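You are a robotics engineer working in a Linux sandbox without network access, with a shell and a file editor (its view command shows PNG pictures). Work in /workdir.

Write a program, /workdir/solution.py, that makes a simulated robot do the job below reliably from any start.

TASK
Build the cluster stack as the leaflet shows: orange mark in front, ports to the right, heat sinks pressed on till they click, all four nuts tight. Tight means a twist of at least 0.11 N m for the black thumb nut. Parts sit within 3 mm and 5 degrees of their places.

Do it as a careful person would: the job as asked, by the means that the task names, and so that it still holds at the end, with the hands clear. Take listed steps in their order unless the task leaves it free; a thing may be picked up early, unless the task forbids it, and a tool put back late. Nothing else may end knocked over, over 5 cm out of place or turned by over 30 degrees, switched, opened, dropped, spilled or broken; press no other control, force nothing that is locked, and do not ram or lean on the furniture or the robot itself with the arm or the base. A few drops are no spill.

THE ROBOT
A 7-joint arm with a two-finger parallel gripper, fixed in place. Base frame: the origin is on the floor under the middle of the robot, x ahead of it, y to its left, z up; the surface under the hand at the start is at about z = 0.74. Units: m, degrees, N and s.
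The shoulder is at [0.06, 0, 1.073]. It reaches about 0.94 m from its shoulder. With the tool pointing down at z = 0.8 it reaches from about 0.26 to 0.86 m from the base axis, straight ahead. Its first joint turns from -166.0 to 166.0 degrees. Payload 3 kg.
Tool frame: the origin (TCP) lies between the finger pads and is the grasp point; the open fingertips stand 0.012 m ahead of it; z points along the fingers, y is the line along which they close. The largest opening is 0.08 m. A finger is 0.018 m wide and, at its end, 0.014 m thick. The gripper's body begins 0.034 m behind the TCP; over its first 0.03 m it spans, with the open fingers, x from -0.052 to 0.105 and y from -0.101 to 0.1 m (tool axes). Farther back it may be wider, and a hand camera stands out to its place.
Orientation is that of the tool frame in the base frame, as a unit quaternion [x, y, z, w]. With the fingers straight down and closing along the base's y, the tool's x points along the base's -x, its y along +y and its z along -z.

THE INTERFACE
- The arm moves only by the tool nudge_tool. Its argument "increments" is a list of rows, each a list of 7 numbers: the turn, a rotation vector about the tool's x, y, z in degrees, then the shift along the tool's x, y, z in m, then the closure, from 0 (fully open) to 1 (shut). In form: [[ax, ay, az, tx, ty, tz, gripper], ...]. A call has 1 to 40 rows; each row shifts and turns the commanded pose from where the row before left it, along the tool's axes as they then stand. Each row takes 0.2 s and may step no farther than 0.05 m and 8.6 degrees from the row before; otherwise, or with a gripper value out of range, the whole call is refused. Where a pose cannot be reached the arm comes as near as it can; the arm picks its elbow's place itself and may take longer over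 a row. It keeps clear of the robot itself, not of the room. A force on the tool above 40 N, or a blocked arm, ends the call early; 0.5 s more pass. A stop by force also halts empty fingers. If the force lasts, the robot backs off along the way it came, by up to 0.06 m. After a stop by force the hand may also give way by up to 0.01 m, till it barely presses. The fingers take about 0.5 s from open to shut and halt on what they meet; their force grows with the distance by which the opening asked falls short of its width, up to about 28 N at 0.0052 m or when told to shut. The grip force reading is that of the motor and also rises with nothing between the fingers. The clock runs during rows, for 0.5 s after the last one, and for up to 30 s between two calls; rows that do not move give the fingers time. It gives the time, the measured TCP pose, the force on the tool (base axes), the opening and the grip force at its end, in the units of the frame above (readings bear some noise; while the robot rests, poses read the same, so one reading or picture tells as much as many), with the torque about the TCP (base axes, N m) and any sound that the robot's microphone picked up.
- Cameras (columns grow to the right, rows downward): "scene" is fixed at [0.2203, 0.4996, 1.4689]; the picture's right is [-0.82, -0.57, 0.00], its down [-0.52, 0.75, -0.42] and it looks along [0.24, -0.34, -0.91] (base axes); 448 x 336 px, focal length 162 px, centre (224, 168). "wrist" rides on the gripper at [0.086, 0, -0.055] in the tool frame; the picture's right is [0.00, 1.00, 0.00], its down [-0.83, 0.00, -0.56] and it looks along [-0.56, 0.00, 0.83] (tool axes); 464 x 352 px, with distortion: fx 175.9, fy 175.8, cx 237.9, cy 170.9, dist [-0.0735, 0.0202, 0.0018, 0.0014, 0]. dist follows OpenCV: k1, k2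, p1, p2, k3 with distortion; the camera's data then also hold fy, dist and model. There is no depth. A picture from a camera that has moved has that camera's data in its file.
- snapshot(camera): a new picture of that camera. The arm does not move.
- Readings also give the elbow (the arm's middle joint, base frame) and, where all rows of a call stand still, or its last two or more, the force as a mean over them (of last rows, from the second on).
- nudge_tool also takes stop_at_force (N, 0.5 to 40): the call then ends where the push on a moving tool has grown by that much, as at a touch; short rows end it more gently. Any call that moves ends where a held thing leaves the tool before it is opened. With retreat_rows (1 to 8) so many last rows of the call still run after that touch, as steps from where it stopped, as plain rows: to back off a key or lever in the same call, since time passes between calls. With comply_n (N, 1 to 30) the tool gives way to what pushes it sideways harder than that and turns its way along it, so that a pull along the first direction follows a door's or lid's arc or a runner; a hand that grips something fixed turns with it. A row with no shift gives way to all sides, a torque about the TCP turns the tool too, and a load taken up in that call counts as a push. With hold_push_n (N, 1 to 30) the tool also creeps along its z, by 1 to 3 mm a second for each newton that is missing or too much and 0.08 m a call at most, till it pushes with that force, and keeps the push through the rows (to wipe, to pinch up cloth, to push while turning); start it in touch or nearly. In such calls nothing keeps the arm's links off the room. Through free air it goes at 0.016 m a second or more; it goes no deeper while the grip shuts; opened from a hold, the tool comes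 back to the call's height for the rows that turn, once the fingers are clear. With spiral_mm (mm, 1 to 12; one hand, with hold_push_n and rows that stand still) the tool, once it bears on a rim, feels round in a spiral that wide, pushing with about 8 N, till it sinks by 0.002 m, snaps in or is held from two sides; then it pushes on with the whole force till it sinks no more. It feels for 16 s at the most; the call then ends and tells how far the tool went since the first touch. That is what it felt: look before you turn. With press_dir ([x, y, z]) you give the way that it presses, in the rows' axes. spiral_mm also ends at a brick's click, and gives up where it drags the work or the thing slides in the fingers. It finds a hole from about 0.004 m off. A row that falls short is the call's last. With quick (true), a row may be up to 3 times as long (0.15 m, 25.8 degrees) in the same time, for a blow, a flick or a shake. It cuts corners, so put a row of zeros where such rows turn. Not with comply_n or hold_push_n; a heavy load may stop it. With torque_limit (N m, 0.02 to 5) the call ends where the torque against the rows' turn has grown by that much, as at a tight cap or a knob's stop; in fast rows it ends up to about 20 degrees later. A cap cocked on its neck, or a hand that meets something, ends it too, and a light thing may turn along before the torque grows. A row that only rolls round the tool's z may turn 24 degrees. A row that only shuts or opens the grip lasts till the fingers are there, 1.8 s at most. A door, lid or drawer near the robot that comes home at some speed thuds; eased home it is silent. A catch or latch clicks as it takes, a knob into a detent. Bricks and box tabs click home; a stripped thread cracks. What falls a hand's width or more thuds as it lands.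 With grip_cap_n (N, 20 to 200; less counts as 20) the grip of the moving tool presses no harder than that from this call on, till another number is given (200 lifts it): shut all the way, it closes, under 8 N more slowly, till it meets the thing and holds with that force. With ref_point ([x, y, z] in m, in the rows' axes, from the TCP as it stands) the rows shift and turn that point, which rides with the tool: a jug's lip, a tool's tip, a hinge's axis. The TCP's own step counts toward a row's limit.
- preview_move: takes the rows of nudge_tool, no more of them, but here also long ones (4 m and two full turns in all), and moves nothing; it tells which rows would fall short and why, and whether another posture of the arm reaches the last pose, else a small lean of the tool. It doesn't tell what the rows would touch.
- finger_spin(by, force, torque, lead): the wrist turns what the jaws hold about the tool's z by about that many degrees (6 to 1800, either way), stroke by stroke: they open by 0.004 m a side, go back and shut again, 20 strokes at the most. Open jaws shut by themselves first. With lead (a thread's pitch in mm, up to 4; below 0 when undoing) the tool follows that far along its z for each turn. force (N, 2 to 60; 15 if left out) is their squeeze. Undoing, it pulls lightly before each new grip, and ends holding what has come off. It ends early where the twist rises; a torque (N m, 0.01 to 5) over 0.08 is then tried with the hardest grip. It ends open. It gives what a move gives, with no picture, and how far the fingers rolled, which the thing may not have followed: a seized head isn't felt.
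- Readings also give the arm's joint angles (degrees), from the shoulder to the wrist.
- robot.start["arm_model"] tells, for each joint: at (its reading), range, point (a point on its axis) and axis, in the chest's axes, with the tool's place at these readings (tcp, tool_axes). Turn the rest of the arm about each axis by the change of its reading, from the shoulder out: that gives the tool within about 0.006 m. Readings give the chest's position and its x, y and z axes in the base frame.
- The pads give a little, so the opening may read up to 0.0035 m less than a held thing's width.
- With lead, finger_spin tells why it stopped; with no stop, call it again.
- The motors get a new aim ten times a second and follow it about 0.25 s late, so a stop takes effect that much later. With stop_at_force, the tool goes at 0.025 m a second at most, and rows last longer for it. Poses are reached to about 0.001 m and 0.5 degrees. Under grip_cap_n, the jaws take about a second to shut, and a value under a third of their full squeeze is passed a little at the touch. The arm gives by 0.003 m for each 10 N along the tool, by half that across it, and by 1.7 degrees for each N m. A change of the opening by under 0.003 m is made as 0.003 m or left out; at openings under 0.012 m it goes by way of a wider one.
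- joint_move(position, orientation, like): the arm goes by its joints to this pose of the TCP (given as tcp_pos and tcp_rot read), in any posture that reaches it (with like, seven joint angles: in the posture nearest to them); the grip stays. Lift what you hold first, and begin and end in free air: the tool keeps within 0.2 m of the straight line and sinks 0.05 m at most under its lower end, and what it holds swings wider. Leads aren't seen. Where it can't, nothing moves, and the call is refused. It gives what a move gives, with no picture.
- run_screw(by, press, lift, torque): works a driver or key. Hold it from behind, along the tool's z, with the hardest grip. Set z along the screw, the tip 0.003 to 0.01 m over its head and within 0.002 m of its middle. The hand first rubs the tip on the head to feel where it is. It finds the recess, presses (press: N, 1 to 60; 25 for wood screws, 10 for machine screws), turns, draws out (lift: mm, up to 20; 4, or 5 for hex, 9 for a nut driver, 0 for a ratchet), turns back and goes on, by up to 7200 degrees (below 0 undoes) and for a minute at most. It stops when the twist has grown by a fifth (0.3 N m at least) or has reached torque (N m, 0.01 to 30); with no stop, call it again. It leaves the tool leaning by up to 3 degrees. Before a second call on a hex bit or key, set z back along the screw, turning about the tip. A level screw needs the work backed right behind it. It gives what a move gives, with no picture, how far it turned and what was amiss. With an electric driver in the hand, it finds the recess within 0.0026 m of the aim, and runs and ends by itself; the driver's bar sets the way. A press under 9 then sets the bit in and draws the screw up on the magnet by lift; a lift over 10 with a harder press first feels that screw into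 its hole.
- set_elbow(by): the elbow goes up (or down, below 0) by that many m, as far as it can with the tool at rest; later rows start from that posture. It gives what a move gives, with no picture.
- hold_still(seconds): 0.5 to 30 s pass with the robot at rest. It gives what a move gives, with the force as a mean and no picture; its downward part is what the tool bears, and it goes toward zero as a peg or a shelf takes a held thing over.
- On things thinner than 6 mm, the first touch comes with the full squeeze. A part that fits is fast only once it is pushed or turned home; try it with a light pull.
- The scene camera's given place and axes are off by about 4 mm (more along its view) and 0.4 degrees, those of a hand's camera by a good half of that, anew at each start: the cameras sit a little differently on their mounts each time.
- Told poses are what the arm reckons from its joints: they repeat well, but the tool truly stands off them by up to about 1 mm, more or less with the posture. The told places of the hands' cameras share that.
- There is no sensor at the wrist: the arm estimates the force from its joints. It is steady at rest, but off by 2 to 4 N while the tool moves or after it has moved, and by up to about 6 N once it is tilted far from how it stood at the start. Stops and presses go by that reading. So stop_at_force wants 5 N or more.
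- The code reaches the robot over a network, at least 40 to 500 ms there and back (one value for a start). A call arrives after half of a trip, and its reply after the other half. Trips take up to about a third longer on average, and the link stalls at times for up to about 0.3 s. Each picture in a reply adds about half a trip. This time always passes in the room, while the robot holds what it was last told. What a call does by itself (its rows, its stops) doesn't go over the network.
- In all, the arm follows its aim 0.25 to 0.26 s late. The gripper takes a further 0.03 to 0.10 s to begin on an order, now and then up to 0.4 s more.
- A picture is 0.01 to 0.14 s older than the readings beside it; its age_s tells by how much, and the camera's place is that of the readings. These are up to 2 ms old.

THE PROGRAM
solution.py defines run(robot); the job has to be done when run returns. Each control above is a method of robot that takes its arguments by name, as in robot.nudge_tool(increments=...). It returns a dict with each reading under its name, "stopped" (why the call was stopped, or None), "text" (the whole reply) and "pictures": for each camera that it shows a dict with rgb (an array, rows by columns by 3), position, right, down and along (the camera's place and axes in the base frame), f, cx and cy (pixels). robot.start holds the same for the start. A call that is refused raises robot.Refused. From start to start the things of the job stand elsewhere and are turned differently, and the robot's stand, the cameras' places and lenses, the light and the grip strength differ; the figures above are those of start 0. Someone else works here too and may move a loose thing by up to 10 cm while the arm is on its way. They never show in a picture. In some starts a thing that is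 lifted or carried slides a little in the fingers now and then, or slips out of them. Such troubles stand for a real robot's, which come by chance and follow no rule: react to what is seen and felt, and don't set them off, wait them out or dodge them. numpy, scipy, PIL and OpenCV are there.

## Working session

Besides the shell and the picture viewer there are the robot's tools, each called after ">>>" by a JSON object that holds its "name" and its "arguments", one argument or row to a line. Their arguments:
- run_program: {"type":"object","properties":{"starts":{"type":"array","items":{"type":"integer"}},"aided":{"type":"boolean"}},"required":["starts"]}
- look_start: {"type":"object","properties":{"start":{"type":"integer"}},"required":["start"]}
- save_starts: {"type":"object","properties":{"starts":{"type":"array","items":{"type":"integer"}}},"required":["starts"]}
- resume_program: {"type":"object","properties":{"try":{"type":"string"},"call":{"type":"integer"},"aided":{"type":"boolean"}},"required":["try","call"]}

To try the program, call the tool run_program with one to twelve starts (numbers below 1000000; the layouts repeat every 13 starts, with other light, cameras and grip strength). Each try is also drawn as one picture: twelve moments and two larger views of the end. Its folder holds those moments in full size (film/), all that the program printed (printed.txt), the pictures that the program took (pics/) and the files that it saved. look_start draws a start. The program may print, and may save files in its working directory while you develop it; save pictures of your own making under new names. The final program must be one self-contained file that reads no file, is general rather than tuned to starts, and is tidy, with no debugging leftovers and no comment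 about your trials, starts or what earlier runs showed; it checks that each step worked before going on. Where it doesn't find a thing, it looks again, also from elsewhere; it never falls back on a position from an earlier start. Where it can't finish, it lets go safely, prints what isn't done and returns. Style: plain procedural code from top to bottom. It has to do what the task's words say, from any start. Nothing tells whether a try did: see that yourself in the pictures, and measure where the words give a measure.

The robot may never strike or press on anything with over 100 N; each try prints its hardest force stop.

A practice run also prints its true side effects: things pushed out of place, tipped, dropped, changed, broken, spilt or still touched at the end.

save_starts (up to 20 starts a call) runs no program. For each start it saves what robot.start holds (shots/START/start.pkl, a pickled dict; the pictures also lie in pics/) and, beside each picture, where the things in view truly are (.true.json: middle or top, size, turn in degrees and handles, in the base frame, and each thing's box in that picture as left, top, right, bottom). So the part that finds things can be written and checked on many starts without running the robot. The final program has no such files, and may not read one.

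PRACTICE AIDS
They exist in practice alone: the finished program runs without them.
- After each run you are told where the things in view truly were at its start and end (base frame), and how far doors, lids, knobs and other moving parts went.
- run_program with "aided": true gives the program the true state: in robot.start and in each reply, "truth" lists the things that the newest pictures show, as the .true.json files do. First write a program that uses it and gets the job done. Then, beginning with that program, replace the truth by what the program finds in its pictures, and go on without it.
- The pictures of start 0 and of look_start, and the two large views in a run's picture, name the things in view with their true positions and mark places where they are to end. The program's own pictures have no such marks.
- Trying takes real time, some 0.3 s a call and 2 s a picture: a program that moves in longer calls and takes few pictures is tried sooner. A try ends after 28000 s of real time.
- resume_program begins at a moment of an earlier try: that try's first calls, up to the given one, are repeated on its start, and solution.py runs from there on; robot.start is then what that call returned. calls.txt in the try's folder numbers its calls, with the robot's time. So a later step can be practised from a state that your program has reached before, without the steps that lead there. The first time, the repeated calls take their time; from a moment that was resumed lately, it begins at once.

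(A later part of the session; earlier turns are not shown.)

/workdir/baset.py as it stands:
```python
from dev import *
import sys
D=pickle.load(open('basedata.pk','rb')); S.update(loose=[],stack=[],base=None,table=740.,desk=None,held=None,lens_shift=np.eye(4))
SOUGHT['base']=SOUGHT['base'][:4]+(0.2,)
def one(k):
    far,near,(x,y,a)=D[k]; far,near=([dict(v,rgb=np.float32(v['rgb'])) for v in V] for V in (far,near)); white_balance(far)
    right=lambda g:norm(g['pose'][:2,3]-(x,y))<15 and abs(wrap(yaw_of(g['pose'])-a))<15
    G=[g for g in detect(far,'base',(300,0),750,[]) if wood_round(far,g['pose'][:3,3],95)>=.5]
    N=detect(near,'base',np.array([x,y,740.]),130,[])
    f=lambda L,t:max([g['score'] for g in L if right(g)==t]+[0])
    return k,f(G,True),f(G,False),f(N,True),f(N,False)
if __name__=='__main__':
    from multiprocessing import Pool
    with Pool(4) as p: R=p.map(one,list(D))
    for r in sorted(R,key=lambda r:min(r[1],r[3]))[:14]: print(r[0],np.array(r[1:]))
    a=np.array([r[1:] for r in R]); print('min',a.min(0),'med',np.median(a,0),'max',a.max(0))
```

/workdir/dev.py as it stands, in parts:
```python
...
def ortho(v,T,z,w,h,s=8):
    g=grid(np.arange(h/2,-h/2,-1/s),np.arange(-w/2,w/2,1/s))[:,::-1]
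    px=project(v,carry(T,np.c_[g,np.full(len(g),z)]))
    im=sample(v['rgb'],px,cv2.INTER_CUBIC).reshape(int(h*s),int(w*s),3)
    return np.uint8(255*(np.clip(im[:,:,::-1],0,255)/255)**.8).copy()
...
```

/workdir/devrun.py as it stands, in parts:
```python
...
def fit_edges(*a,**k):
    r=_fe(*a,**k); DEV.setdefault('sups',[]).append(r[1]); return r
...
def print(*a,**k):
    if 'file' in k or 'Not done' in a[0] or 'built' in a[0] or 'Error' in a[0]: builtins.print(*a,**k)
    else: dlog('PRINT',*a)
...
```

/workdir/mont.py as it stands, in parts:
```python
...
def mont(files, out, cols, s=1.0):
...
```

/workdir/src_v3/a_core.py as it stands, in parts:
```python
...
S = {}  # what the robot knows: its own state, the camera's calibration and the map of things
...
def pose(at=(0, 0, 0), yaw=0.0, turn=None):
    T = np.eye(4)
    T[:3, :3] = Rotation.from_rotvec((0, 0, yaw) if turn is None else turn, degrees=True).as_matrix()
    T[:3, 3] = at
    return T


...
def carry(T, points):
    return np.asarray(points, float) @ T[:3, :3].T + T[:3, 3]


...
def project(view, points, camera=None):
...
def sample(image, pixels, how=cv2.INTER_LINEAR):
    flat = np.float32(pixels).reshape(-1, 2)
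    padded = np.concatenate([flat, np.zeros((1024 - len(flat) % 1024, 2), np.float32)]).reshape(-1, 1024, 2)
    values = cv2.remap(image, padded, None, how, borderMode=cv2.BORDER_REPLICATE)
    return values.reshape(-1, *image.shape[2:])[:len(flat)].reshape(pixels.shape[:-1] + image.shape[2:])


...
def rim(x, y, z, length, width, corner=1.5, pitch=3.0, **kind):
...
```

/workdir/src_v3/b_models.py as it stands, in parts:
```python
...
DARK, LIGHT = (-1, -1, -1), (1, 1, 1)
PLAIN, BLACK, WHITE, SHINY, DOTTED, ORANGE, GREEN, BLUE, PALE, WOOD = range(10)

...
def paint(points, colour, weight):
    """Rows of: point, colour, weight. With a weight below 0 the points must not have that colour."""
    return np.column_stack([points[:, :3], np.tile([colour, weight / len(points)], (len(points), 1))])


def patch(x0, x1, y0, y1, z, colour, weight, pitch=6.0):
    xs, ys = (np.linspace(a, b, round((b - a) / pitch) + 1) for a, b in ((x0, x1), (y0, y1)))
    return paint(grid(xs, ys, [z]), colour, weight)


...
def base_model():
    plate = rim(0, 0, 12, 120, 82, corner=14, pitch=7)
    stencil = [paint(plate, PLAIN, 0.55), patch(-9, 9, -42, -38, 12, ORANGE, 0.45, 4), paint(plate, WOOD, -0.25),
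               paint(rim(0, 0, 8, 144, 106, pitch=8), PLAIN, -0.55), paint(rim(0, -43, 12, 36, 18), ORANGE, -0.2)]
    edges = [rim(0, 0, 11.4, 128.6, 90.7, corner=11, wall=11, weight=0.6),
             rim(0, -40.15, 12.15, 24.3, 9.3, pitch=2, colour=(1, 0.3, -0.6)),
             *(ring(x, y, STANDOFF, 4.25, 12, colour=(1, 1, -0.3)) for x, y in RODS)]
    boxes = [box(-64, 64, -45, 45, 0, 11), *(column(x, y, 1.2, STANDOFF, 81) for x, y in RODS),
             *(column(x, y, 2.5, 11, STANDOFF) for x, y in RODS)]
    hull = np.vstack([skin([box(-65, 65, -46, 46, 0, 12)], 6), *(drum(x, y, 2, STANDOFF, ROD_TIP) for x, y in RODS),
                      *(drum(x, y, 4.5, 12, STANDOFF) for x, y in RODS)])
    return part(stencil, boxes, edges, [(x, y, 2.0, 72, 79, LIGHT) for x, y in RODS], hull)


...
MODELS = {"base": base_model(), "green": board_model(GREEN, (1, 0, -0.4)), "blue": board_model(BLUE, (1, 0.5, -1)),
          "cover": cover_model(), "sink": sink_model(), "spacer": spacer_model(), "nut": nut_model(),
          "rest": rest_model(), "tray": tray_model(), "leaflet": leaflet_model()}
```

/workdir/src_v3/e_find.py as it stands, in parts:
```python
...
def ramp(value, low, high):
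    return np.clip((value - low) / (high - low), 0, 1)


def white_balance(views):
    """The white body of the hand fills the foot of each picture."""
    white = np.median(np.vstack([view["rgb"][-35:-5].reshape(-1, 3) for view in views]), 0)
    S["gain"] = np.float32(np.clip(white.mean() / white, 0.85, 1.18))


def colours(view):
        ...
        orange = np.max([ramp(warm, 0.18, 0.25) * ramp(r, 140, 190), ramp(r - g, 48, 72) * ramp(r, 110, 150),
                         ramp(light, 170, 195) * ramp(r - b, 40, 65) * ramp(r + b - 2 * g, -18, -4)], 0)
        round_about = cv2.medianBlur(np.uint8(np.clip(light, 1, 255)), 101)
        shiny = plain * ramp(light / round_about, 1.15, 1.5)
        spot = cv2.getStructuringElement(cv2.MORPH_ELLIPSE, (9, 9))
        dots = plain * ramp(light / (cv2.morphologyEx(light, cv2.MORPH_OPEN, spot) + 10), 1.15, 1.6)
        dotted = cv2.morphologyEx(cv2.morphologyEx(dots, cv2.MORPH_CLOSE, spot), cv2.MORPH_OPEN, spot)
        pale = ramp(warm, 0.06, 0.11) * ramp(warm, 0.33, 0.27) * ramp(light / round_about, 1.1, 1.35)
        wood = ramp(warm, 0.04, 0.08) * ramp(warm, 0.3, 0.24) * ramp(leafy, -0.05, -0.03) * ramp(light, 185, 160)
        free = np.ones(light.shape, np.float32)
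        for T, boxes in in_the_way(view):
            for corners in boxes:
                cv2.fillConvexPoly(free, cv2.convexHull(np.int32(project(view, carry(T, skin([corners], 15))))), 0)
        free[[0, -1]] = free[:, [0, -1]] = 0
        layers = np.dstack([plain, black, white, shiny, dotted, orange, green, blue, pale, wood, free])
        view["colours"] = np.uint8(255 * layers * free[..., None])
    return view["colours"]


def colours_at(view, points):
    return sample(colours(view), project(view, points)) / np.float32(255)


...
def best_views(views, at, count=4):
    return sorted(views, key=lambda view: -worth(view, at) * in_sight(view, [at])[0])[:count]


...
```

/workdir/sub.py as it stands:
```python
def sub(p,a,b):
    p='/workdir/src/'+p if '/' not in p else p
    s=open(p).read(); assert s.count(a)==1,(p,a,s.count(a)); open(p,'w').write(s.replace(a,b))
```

```bash
cd /workdir; cat > baset2.py <<'EOF'
from baset import *
ims=[]
for k in ((32,210),(30,56),(30,63),(32,206),(28,43),(27,41),(28,48),(31,104)):
    far,near,(x,y,a)=D[k]; far,near=([dict(v,rgb=np.float32(v['rgb'])) for v in V] for V in (far,near)); white_balance(far)
    T=pose((x,y,740),a)
    for V in (far,near):
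        V2=best_views(V,T[:3,3],2); o=[]
        for v in V2:
            T2=fit_edges([v],MODELS['base'],T,[5,5,0,0,0,3],(),(5,3,2))[0]
            mk=carry(T2,patch(-9,9,-42,-38,12,0,1,4)[:,:3]); c=colours_at(v,mk).mean(0); rgb=sample(v['rgb']*S['gain'],project(v,mk)).mean(0)
            pl=colours_at(v,carry(T2,rim(0,0,12,120,82,corner=14,pitch=7)[:,:3])).mean(0); out=colours_at(v,carry(T2,rim(0,0,8,144,106,pitch=8)[:,:3])).mean(0)
            o.append('rgb%s or%.1f pale%.1f wood%.1f | plate %.1f w%.1f out %.1f'%(rgb.round().astype(int),c[ORANGE],c[PALE],c[WOOD],pl[PLAIN],pl[WOOD],out[PLAIN]))
        print(k[1],' || '.join(o))
        ims.append(ortho(V2[0],T,12,200,150,2))
mont.mont(ims,'v/a.png',4,1)
EOF
python3 baset2.py
```

```text
210 rgb[249 219 145] or0.0 pale1.0 wood1.0 | plate 0.9 w0.1 out 0.1 || rgb[249 217 144] or0.0 pale1.0 wood1.0 | plate 0.9 w0.1 out 0.1
210 rgb[234 190 133] or0.3 pale0.9 wood0.1 | plate 0.9 w0.0 out 0.1 || rgb[248 204 108] or0.8 pale1.0 wood0.5 | plate 0.9 w0.1 out 0.0
56 rgb[271 248 209] or0.0 pale0.4 wood0.2 | plate 0.9 w0.0 out 0.2 || rgb[243 205 145] or0.0 pale1.0 wood0.3 | plate 0.9 w0.0 out 0.1
56 rgb[253 230 185] or0.0 pale0.7 wood0.0 | plate 0.9 w0.0 out 0.2 || rgb[259 244 209] or0.0 pale0.1 wood0.0 | plate 1.0 w0.0 out 0.4
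63 rgb[249 246 152] or0.0 pale1.0 wood0.3 | plate 0.9 w0.0 out 0.1 || rgb[246 215 144] or0.0 pale1.0 wood0.4 | plate 0.9 w0.0 out 0.2
63 rgb[249 220 144] or0.0 pale1.0 wood0.0 | plate 0.9 w0.0 out 0.2 || rgb[249 192  77] or1.0 pale0.3 wood0.0 | plate 0.9 w0.0 out 0.0
206 rgb[228 194 139] or0.0 pale1.0 wood0.0 | plate 0.9 w0.0 out 0.1 || rgb[239 205 155] or0.1 pale1.0 wood0.1 | plate 0.9 w0.0 out 0.2
206 rgb[246 208 147] or0.0 pale1.0 wood0.0 | plate 0.9 w0.0 out 0.1 || rgb[238 207 164] or0.4 pale0.9 wood0.0 | plate 0.9 w0.0 out 0.4
43 rgb[242 211 162] or0.1 pale0.9 wood0.0 | plate 0.9 w0.0 out 0.1 || rgb[236 191 127] or0.2 pale1.0 wood0.1 | plate 0.9 w0.0 out 0.1
43 rgb[240 204 151] or0.0 pale1.0 wood0.0 | plate 0.9 w0.0 out 0.1 || rgb[229 202 165] or0.5 pale0.8 wood0.0 | plate 0.9 w0.0 out 0.3
41 rgb[249 205 126] or0.4 pale1.0 wood0.1 | plate 0.9 w0.0 out 0.0 || rgb[250 204 136] or0.1 pale1.0 wood0.9 | plate 0.9 w0.1 out 0.1
41 rgb[240 195 132] or0.4 pale0.9 wood0.1 | plate 0.9 w0.0 out 0.0 || rgb[248 199 135] or0.2 pale1.0 wood0.4 | plate 0.9 w0.0 out 0.2
48 rgb[233 188 122] or0.3 pale1.0 wood0.3 | plate 0.9 w0.1 out 0.0 || rgb[213 175 119] or0.1 pale0.9 wood1.0 | plate 0.9 w0.1 out 0.0
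48 rgb[245 200 132] or0.1 pale1.0 wood0.0 | plate 0.9 w0.0 out 0.0 || rgb[240 161  71] or1.0 pale0.1 wood0.0 | plate 0.9 w0.0 out 0.0
104 rgb[227 152  76] or1.0 pale0.3 wood0.1 | plate 0.9 w0.0 out 0.0 || rgb[213 154  96] or0.6 pale0.9 wood0.8 | plate 0.9 w0.1 out 0.1
104 rgb[237 162  82] or1.0 pale0.4 wood0.0 | plate 0.9 w0.0 out 0.0 || rgb[253 179 101] or0.9 pale0.8 wood0.4 | plate 0.9 w0.0 out 0.1
```

View /workdir/v/a.png

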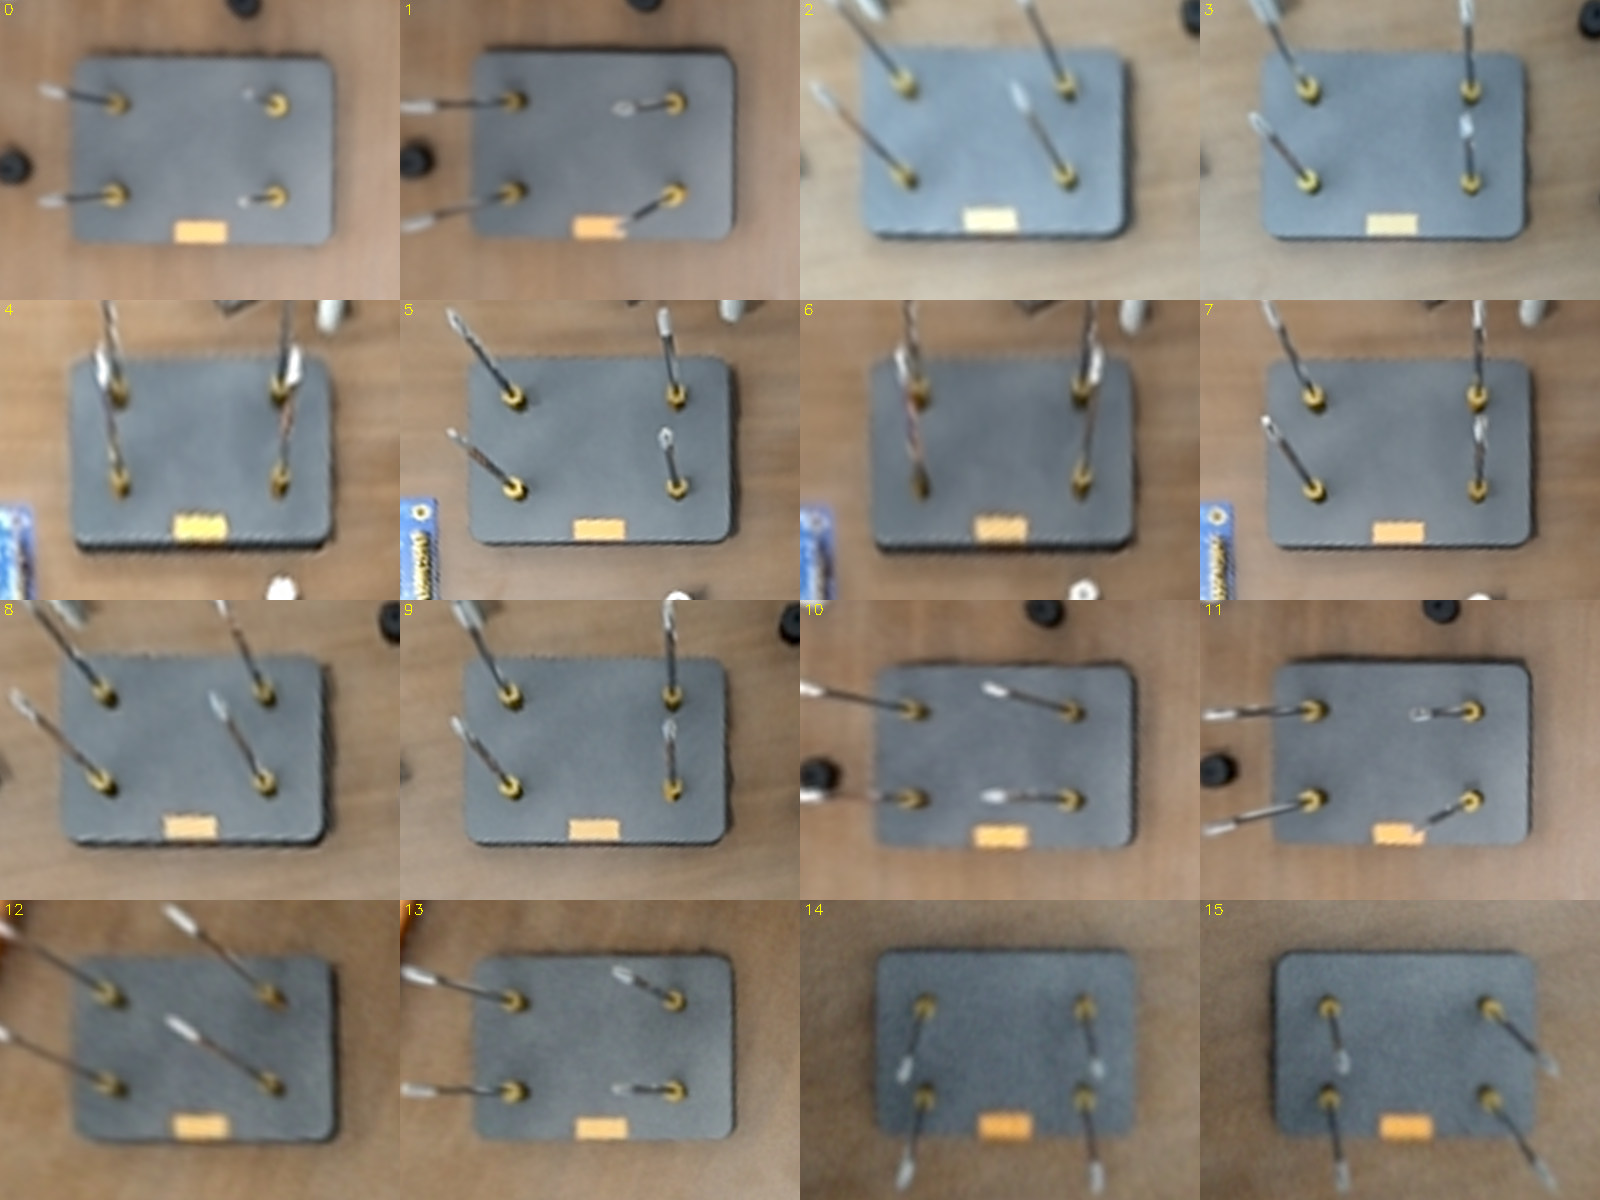

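```bash
cd /workdir; cat > fix5.py <<'EOF'
from sub import sub
sub('b_models.py','PLAIN, BLACK, WHITE, SHINY, DOTTED, ORANGE, GREEN, BLUE, PALE, WOOD = range(10)','PLAIN, BLACK, WHITE, SHINY, DOTTED, ORANGE, GREEN, BLUE, PALE, MARK, WOOD = range(11)')
sub('b_models.py','''patch(-9, 9, -42, -38, 12, ORANGE, 0.45, 4), paint(plate, WOOD, -0.25),
               paint(rim(0, 0, 8, 144, 106, pitch=8), PLAIN, -0.55), paint(rim(0, -43, 12, 36, 18), ORANGE, -0.2)]''','''patch(-9, 9, -42, -38, 12, MARK, 0.45, 4), paint(plate, WOOD, -0.25),
               paint(rim(0, 0, 8, 144, 106, pitch=8), PLAIN, -0.55), paint(rim(0, -43, 12, 36, 18), MARK, -0.35)]''')
sub('e_find.py','''        wood = ramp(warm, 0.04''','''        mark = np.maximum(orange, ramp(warm, 0.03, 0.06) * ramp(light / round_about, 1.15, 1.4))  # glare bleaches it
        wood = ramp(warm, 0.04''')
sub('e_find.py','green, blue, pale, wood, free])','green, blue, pale, mark, wood, free])')
EOF
python3 fix5.py; python3 baset.py
```

```text
(28, 47) [0.77 0.   0.89 0.  ]
(32, 200) [0.78 0.   0.89 0.  ]
(32, 204) [0.79 0.   0.85 0.  ]
(32, 2100) [0.79 0.   0.8  0.  ]
(30, 65) [0.81 0.   0.85 0.  ]
(32, 209) [0.82 0.   0.87 0.  ]
(31, 107) [0.83 0.   0.9  0.  ]
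(31, 111) [0.83 0.   0.91 0.  ]
(30, 63) [0.88 0.   0.84 0.  ]
(32, 210) [0.91 0.   0.84 0.  ]
(28, 55) [0.84 0.   0.9  0.  ]
(27, 41) [0.84 0.   0.85 0.  ]
(30, 68) [0.85 0.   0.93 0.  ]
(32, 206) [0.86 0.   0.85 0.  ]
min [0.77 0.   0.8  0.  ] med [0.87 0.   0.91 0.  ] max [0.93 0.   0.93 0.  ]
```

```bash
cd /workdir; python3 - <<'EOF'
import glob,re,collections
for d in sorted(glob.glob('runs/03[01]_start*')):
    L=open(d+'/log.txt').read().split('\n'); l=next(x for x in L if 'survey ->' in x); c=next(x for x in L if 'calibrate -> True' in x)
    m=collections.defaultdict(list)
    for k,s in re.findall(r'(\w+)\([-\d]+,[-\d]+\|([\d.]+)\)',l): m[k].append(float(s))
    st=int(d.split('start')[1]); print(st,st%13,' '.join('%s%s:%.1f'%(k,len(m[k]) if k in('sin','nut','spa') else '',min(m[k]+[9])) for k in ('lea','tra','res','gre','blu','cov','sin','nut','spa')),'searches',sum(' search v' in x for x in L))
EOF
for k in green blue cover sink; do echo $k; cat runs/03[01]_start*/log.txt | grep "fit_seated.* $k " | awk '{print $NF, ($6=="None"||$7=="None")?"None":"ok"}' | sort -n | uniq -c | head -9 | tr '\n' ';'; echo; done; cat runs/03[01]_start*/log.txt | grep "fit_stack.* n3 " | awk '{print $NF}' | sort -n | uniq -c | head -14 | tr '\n' ';'
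```

```text
53 1 lea:0.9 tra:0.6 res:0.8 gre:1.8 blu:1.9 cov:1.8 sin2:1.7 nut4:1.5 spa8:1.6 searches 1
54 2 lea:0.8 tra:9.0 res:0.8 gre:1.8 blu:1.8 cov:1.9 sin2:1.7 nut4:1.3 spa8:1.7 searches 0
56 4 lea:0.8 tra:9.0 res:0.5 gre:1.9 blu:1.8 cov:1.9 sin2:1.6 nut4:1.5 spa8:1.7 searches 1
57 5 lea:0.9 tra:0.7 res:0.5 gre:1.7 blu:1.8 cov:1.9 sin2:1.4 nut3:1.3 spa8:1.5 searches 0
58 6 lea:0.8 tra:0.8 res:0.6 gre:1.9 blu:1.9 cov:2.0 sin2:1.8 nut3:1.8 spa8:1.8 searches 0
59 7 lea:0.9 tra:9.0 res:0.8 gre:1.6 blu:1.2 cov:1.7 sin1:1.5 nut3:1.3 spa8:1.3 searches 0
61 9 lea:0.8 tra:0.6 res:0.5 gre:1.8 blu:1.8 cov:1.9 sin2:1.7 nut4:1.5 spa8:1.7 searches 0
62 10 lea:0.8 tra:0.8 res:0.6 gre:1.3 blu:1.8 cov:1.9 sin1:1.7 nut4:1.5 spa8:1.6 searches 0
63 11 lea:0.8 tra:9.0 res:0.7 gre:1.9 blu:1.9 cov:1.9 sin2:1.7 nut4:1.6 spa8:1.7 searches 1
64 12 lea:0.9 tra:0.6 res:0.8 gre:1.6 blu:1.7 cov:1.9 sin1:1.7 nut4:1.4 spa8:1.7 searches 1
65 0 lea:0.8 tra:9.0 res:0.6 gre:1.8 blu:1.8 cov:2.0 sin2:1.6 nut4:1.4 spa8:1.6 searches 1
68 3 lea:0.9 tra:0.5 res:0.8 gre:1.8 blu:1.9 cov:2.0 sin2:1.6 nut4:1.5 spa8:1.7 searches 0
104 0 lea:0.8 tra:9.0 res:0.6 gre:1.7 blu:1.8 cov:1.9 sin2:1.7 nut4:1.5 spa8:1.7 searches 0
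106 2 lea:0.8 tra:9.0 res:0.8 gre:1.9 blu:1.8 cov:2.0 sin2:1.7 nut4:1.5 spa8:1.8 searches 0
107 3 lea:0.9 tra:9.0 res:0.8 gre:1.8 blu:1.9 cov:2.0 sin2:1.6 nut4:1.5 spa8:1.8 searches 0
108 4 lea:0.7 tra:9.0 res:0.5 gre:1.9 blu:1.8 cov:2.0 sin2:1.7 nut4:1.6 spa8:1.8 searches 0
109 5 lea:0.9 tra:0.7 res:0.5 gre:1.8 blu:1.8 cov:1.9 sin2:1.7 nut3:1.4 spa8:1.6 searches 0
110 6 lea:0.9 tra:0.9 res:0.6 gre:1.9 blu:1.9 cov:2.0 sin2:1.8 nut3:1.9 spa8:1.9 searches 0
111 7 lea:0.9 tra:0.7 res:0.8 gre:1.8 blu:1.4 cov:2.0 sin1:1.8 nut4:1.7 spa8:1.7 searches 0
112 8 lea:0.9 tra:0.8 res:0.9 gre:1.9 blu:1.8 cov:2.0 sin2:1.8 nut4:1.7 spa8:1.8 searches 0
113 9 lea:0.8 tra:0.6 res:0.5 gre:1.8 blu:1.9 cov:1.9 sin2:1.9 nut4:1.5 spa8:1.8 searches 0
114 10 lea:0.8 tra:0.9 res:0.6 gre:1.3 blu:1.6 cov:1.8 sin1:1.5 nut4:1.5 spa7:1.5 searches 0
115 11 lea:0.8 tra:0.6 res:0.8 gre:1.8 blu:1.8 cov:2.0 sin2:1.7 nut3:1.5 spa8:1.6 searches 0
116 12 lea:0.9 tra:0.6 res:0.7 gre:1.6 blu:1.7 cov:1.9 sin1:1.7 nut4:1.4 spa8:1.6 searches 1
green
      1 0.56 None;      2 0.86 ok;      2 0.87 ok;      2 0.88 ok;      1 0.90 ok;      2 0.91 ok;      1 0.92 ok;      7 0.93 ok;     18 0.94 ok;
blue
      1 0.90 ok;      3 0.91 ok;      3 0.92 ok;      7 0.93 ok;     12 0.94 ok;      9 0.95 ok;      8 0.96 ok;     17 0.97 ok;     11 0.98 ok;
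cover
      1 0.27 None;      1 0.43 None;      1 0.68 ok;      1 0.74 ok;      2 0.77 ok;      1 0.78 ok;      1 0.79 ok;      1 0.80 ok;      1 0.81 ok;
sink
      1 0.21 None;      1 0.28 None;      1 0.31 None;      1 0.93 ok;      4 0.94 ok;      5 0.95 ok;      4 0.96 ok;      4 0.97 ok;     21 0.98 ok;
      1 0.46;      2 0.61;      2 0.66;      1 0.67;      2 0.68;      1 0.69;      3 0.72;      4 0.73;      7 0.74;     13 0.75;     15 0.76;     13 0.77;     21 0.78;     18 0.79;
```

```bash
cd /workdir; cat src/*.py > solution.py; python3 -c "import solution; print('ok')"; awk 'length>120' solution.py; cp solution.py final_034.py; diff final_032.py solution.py | grep -c '^>'
```

```text
ok
42
```

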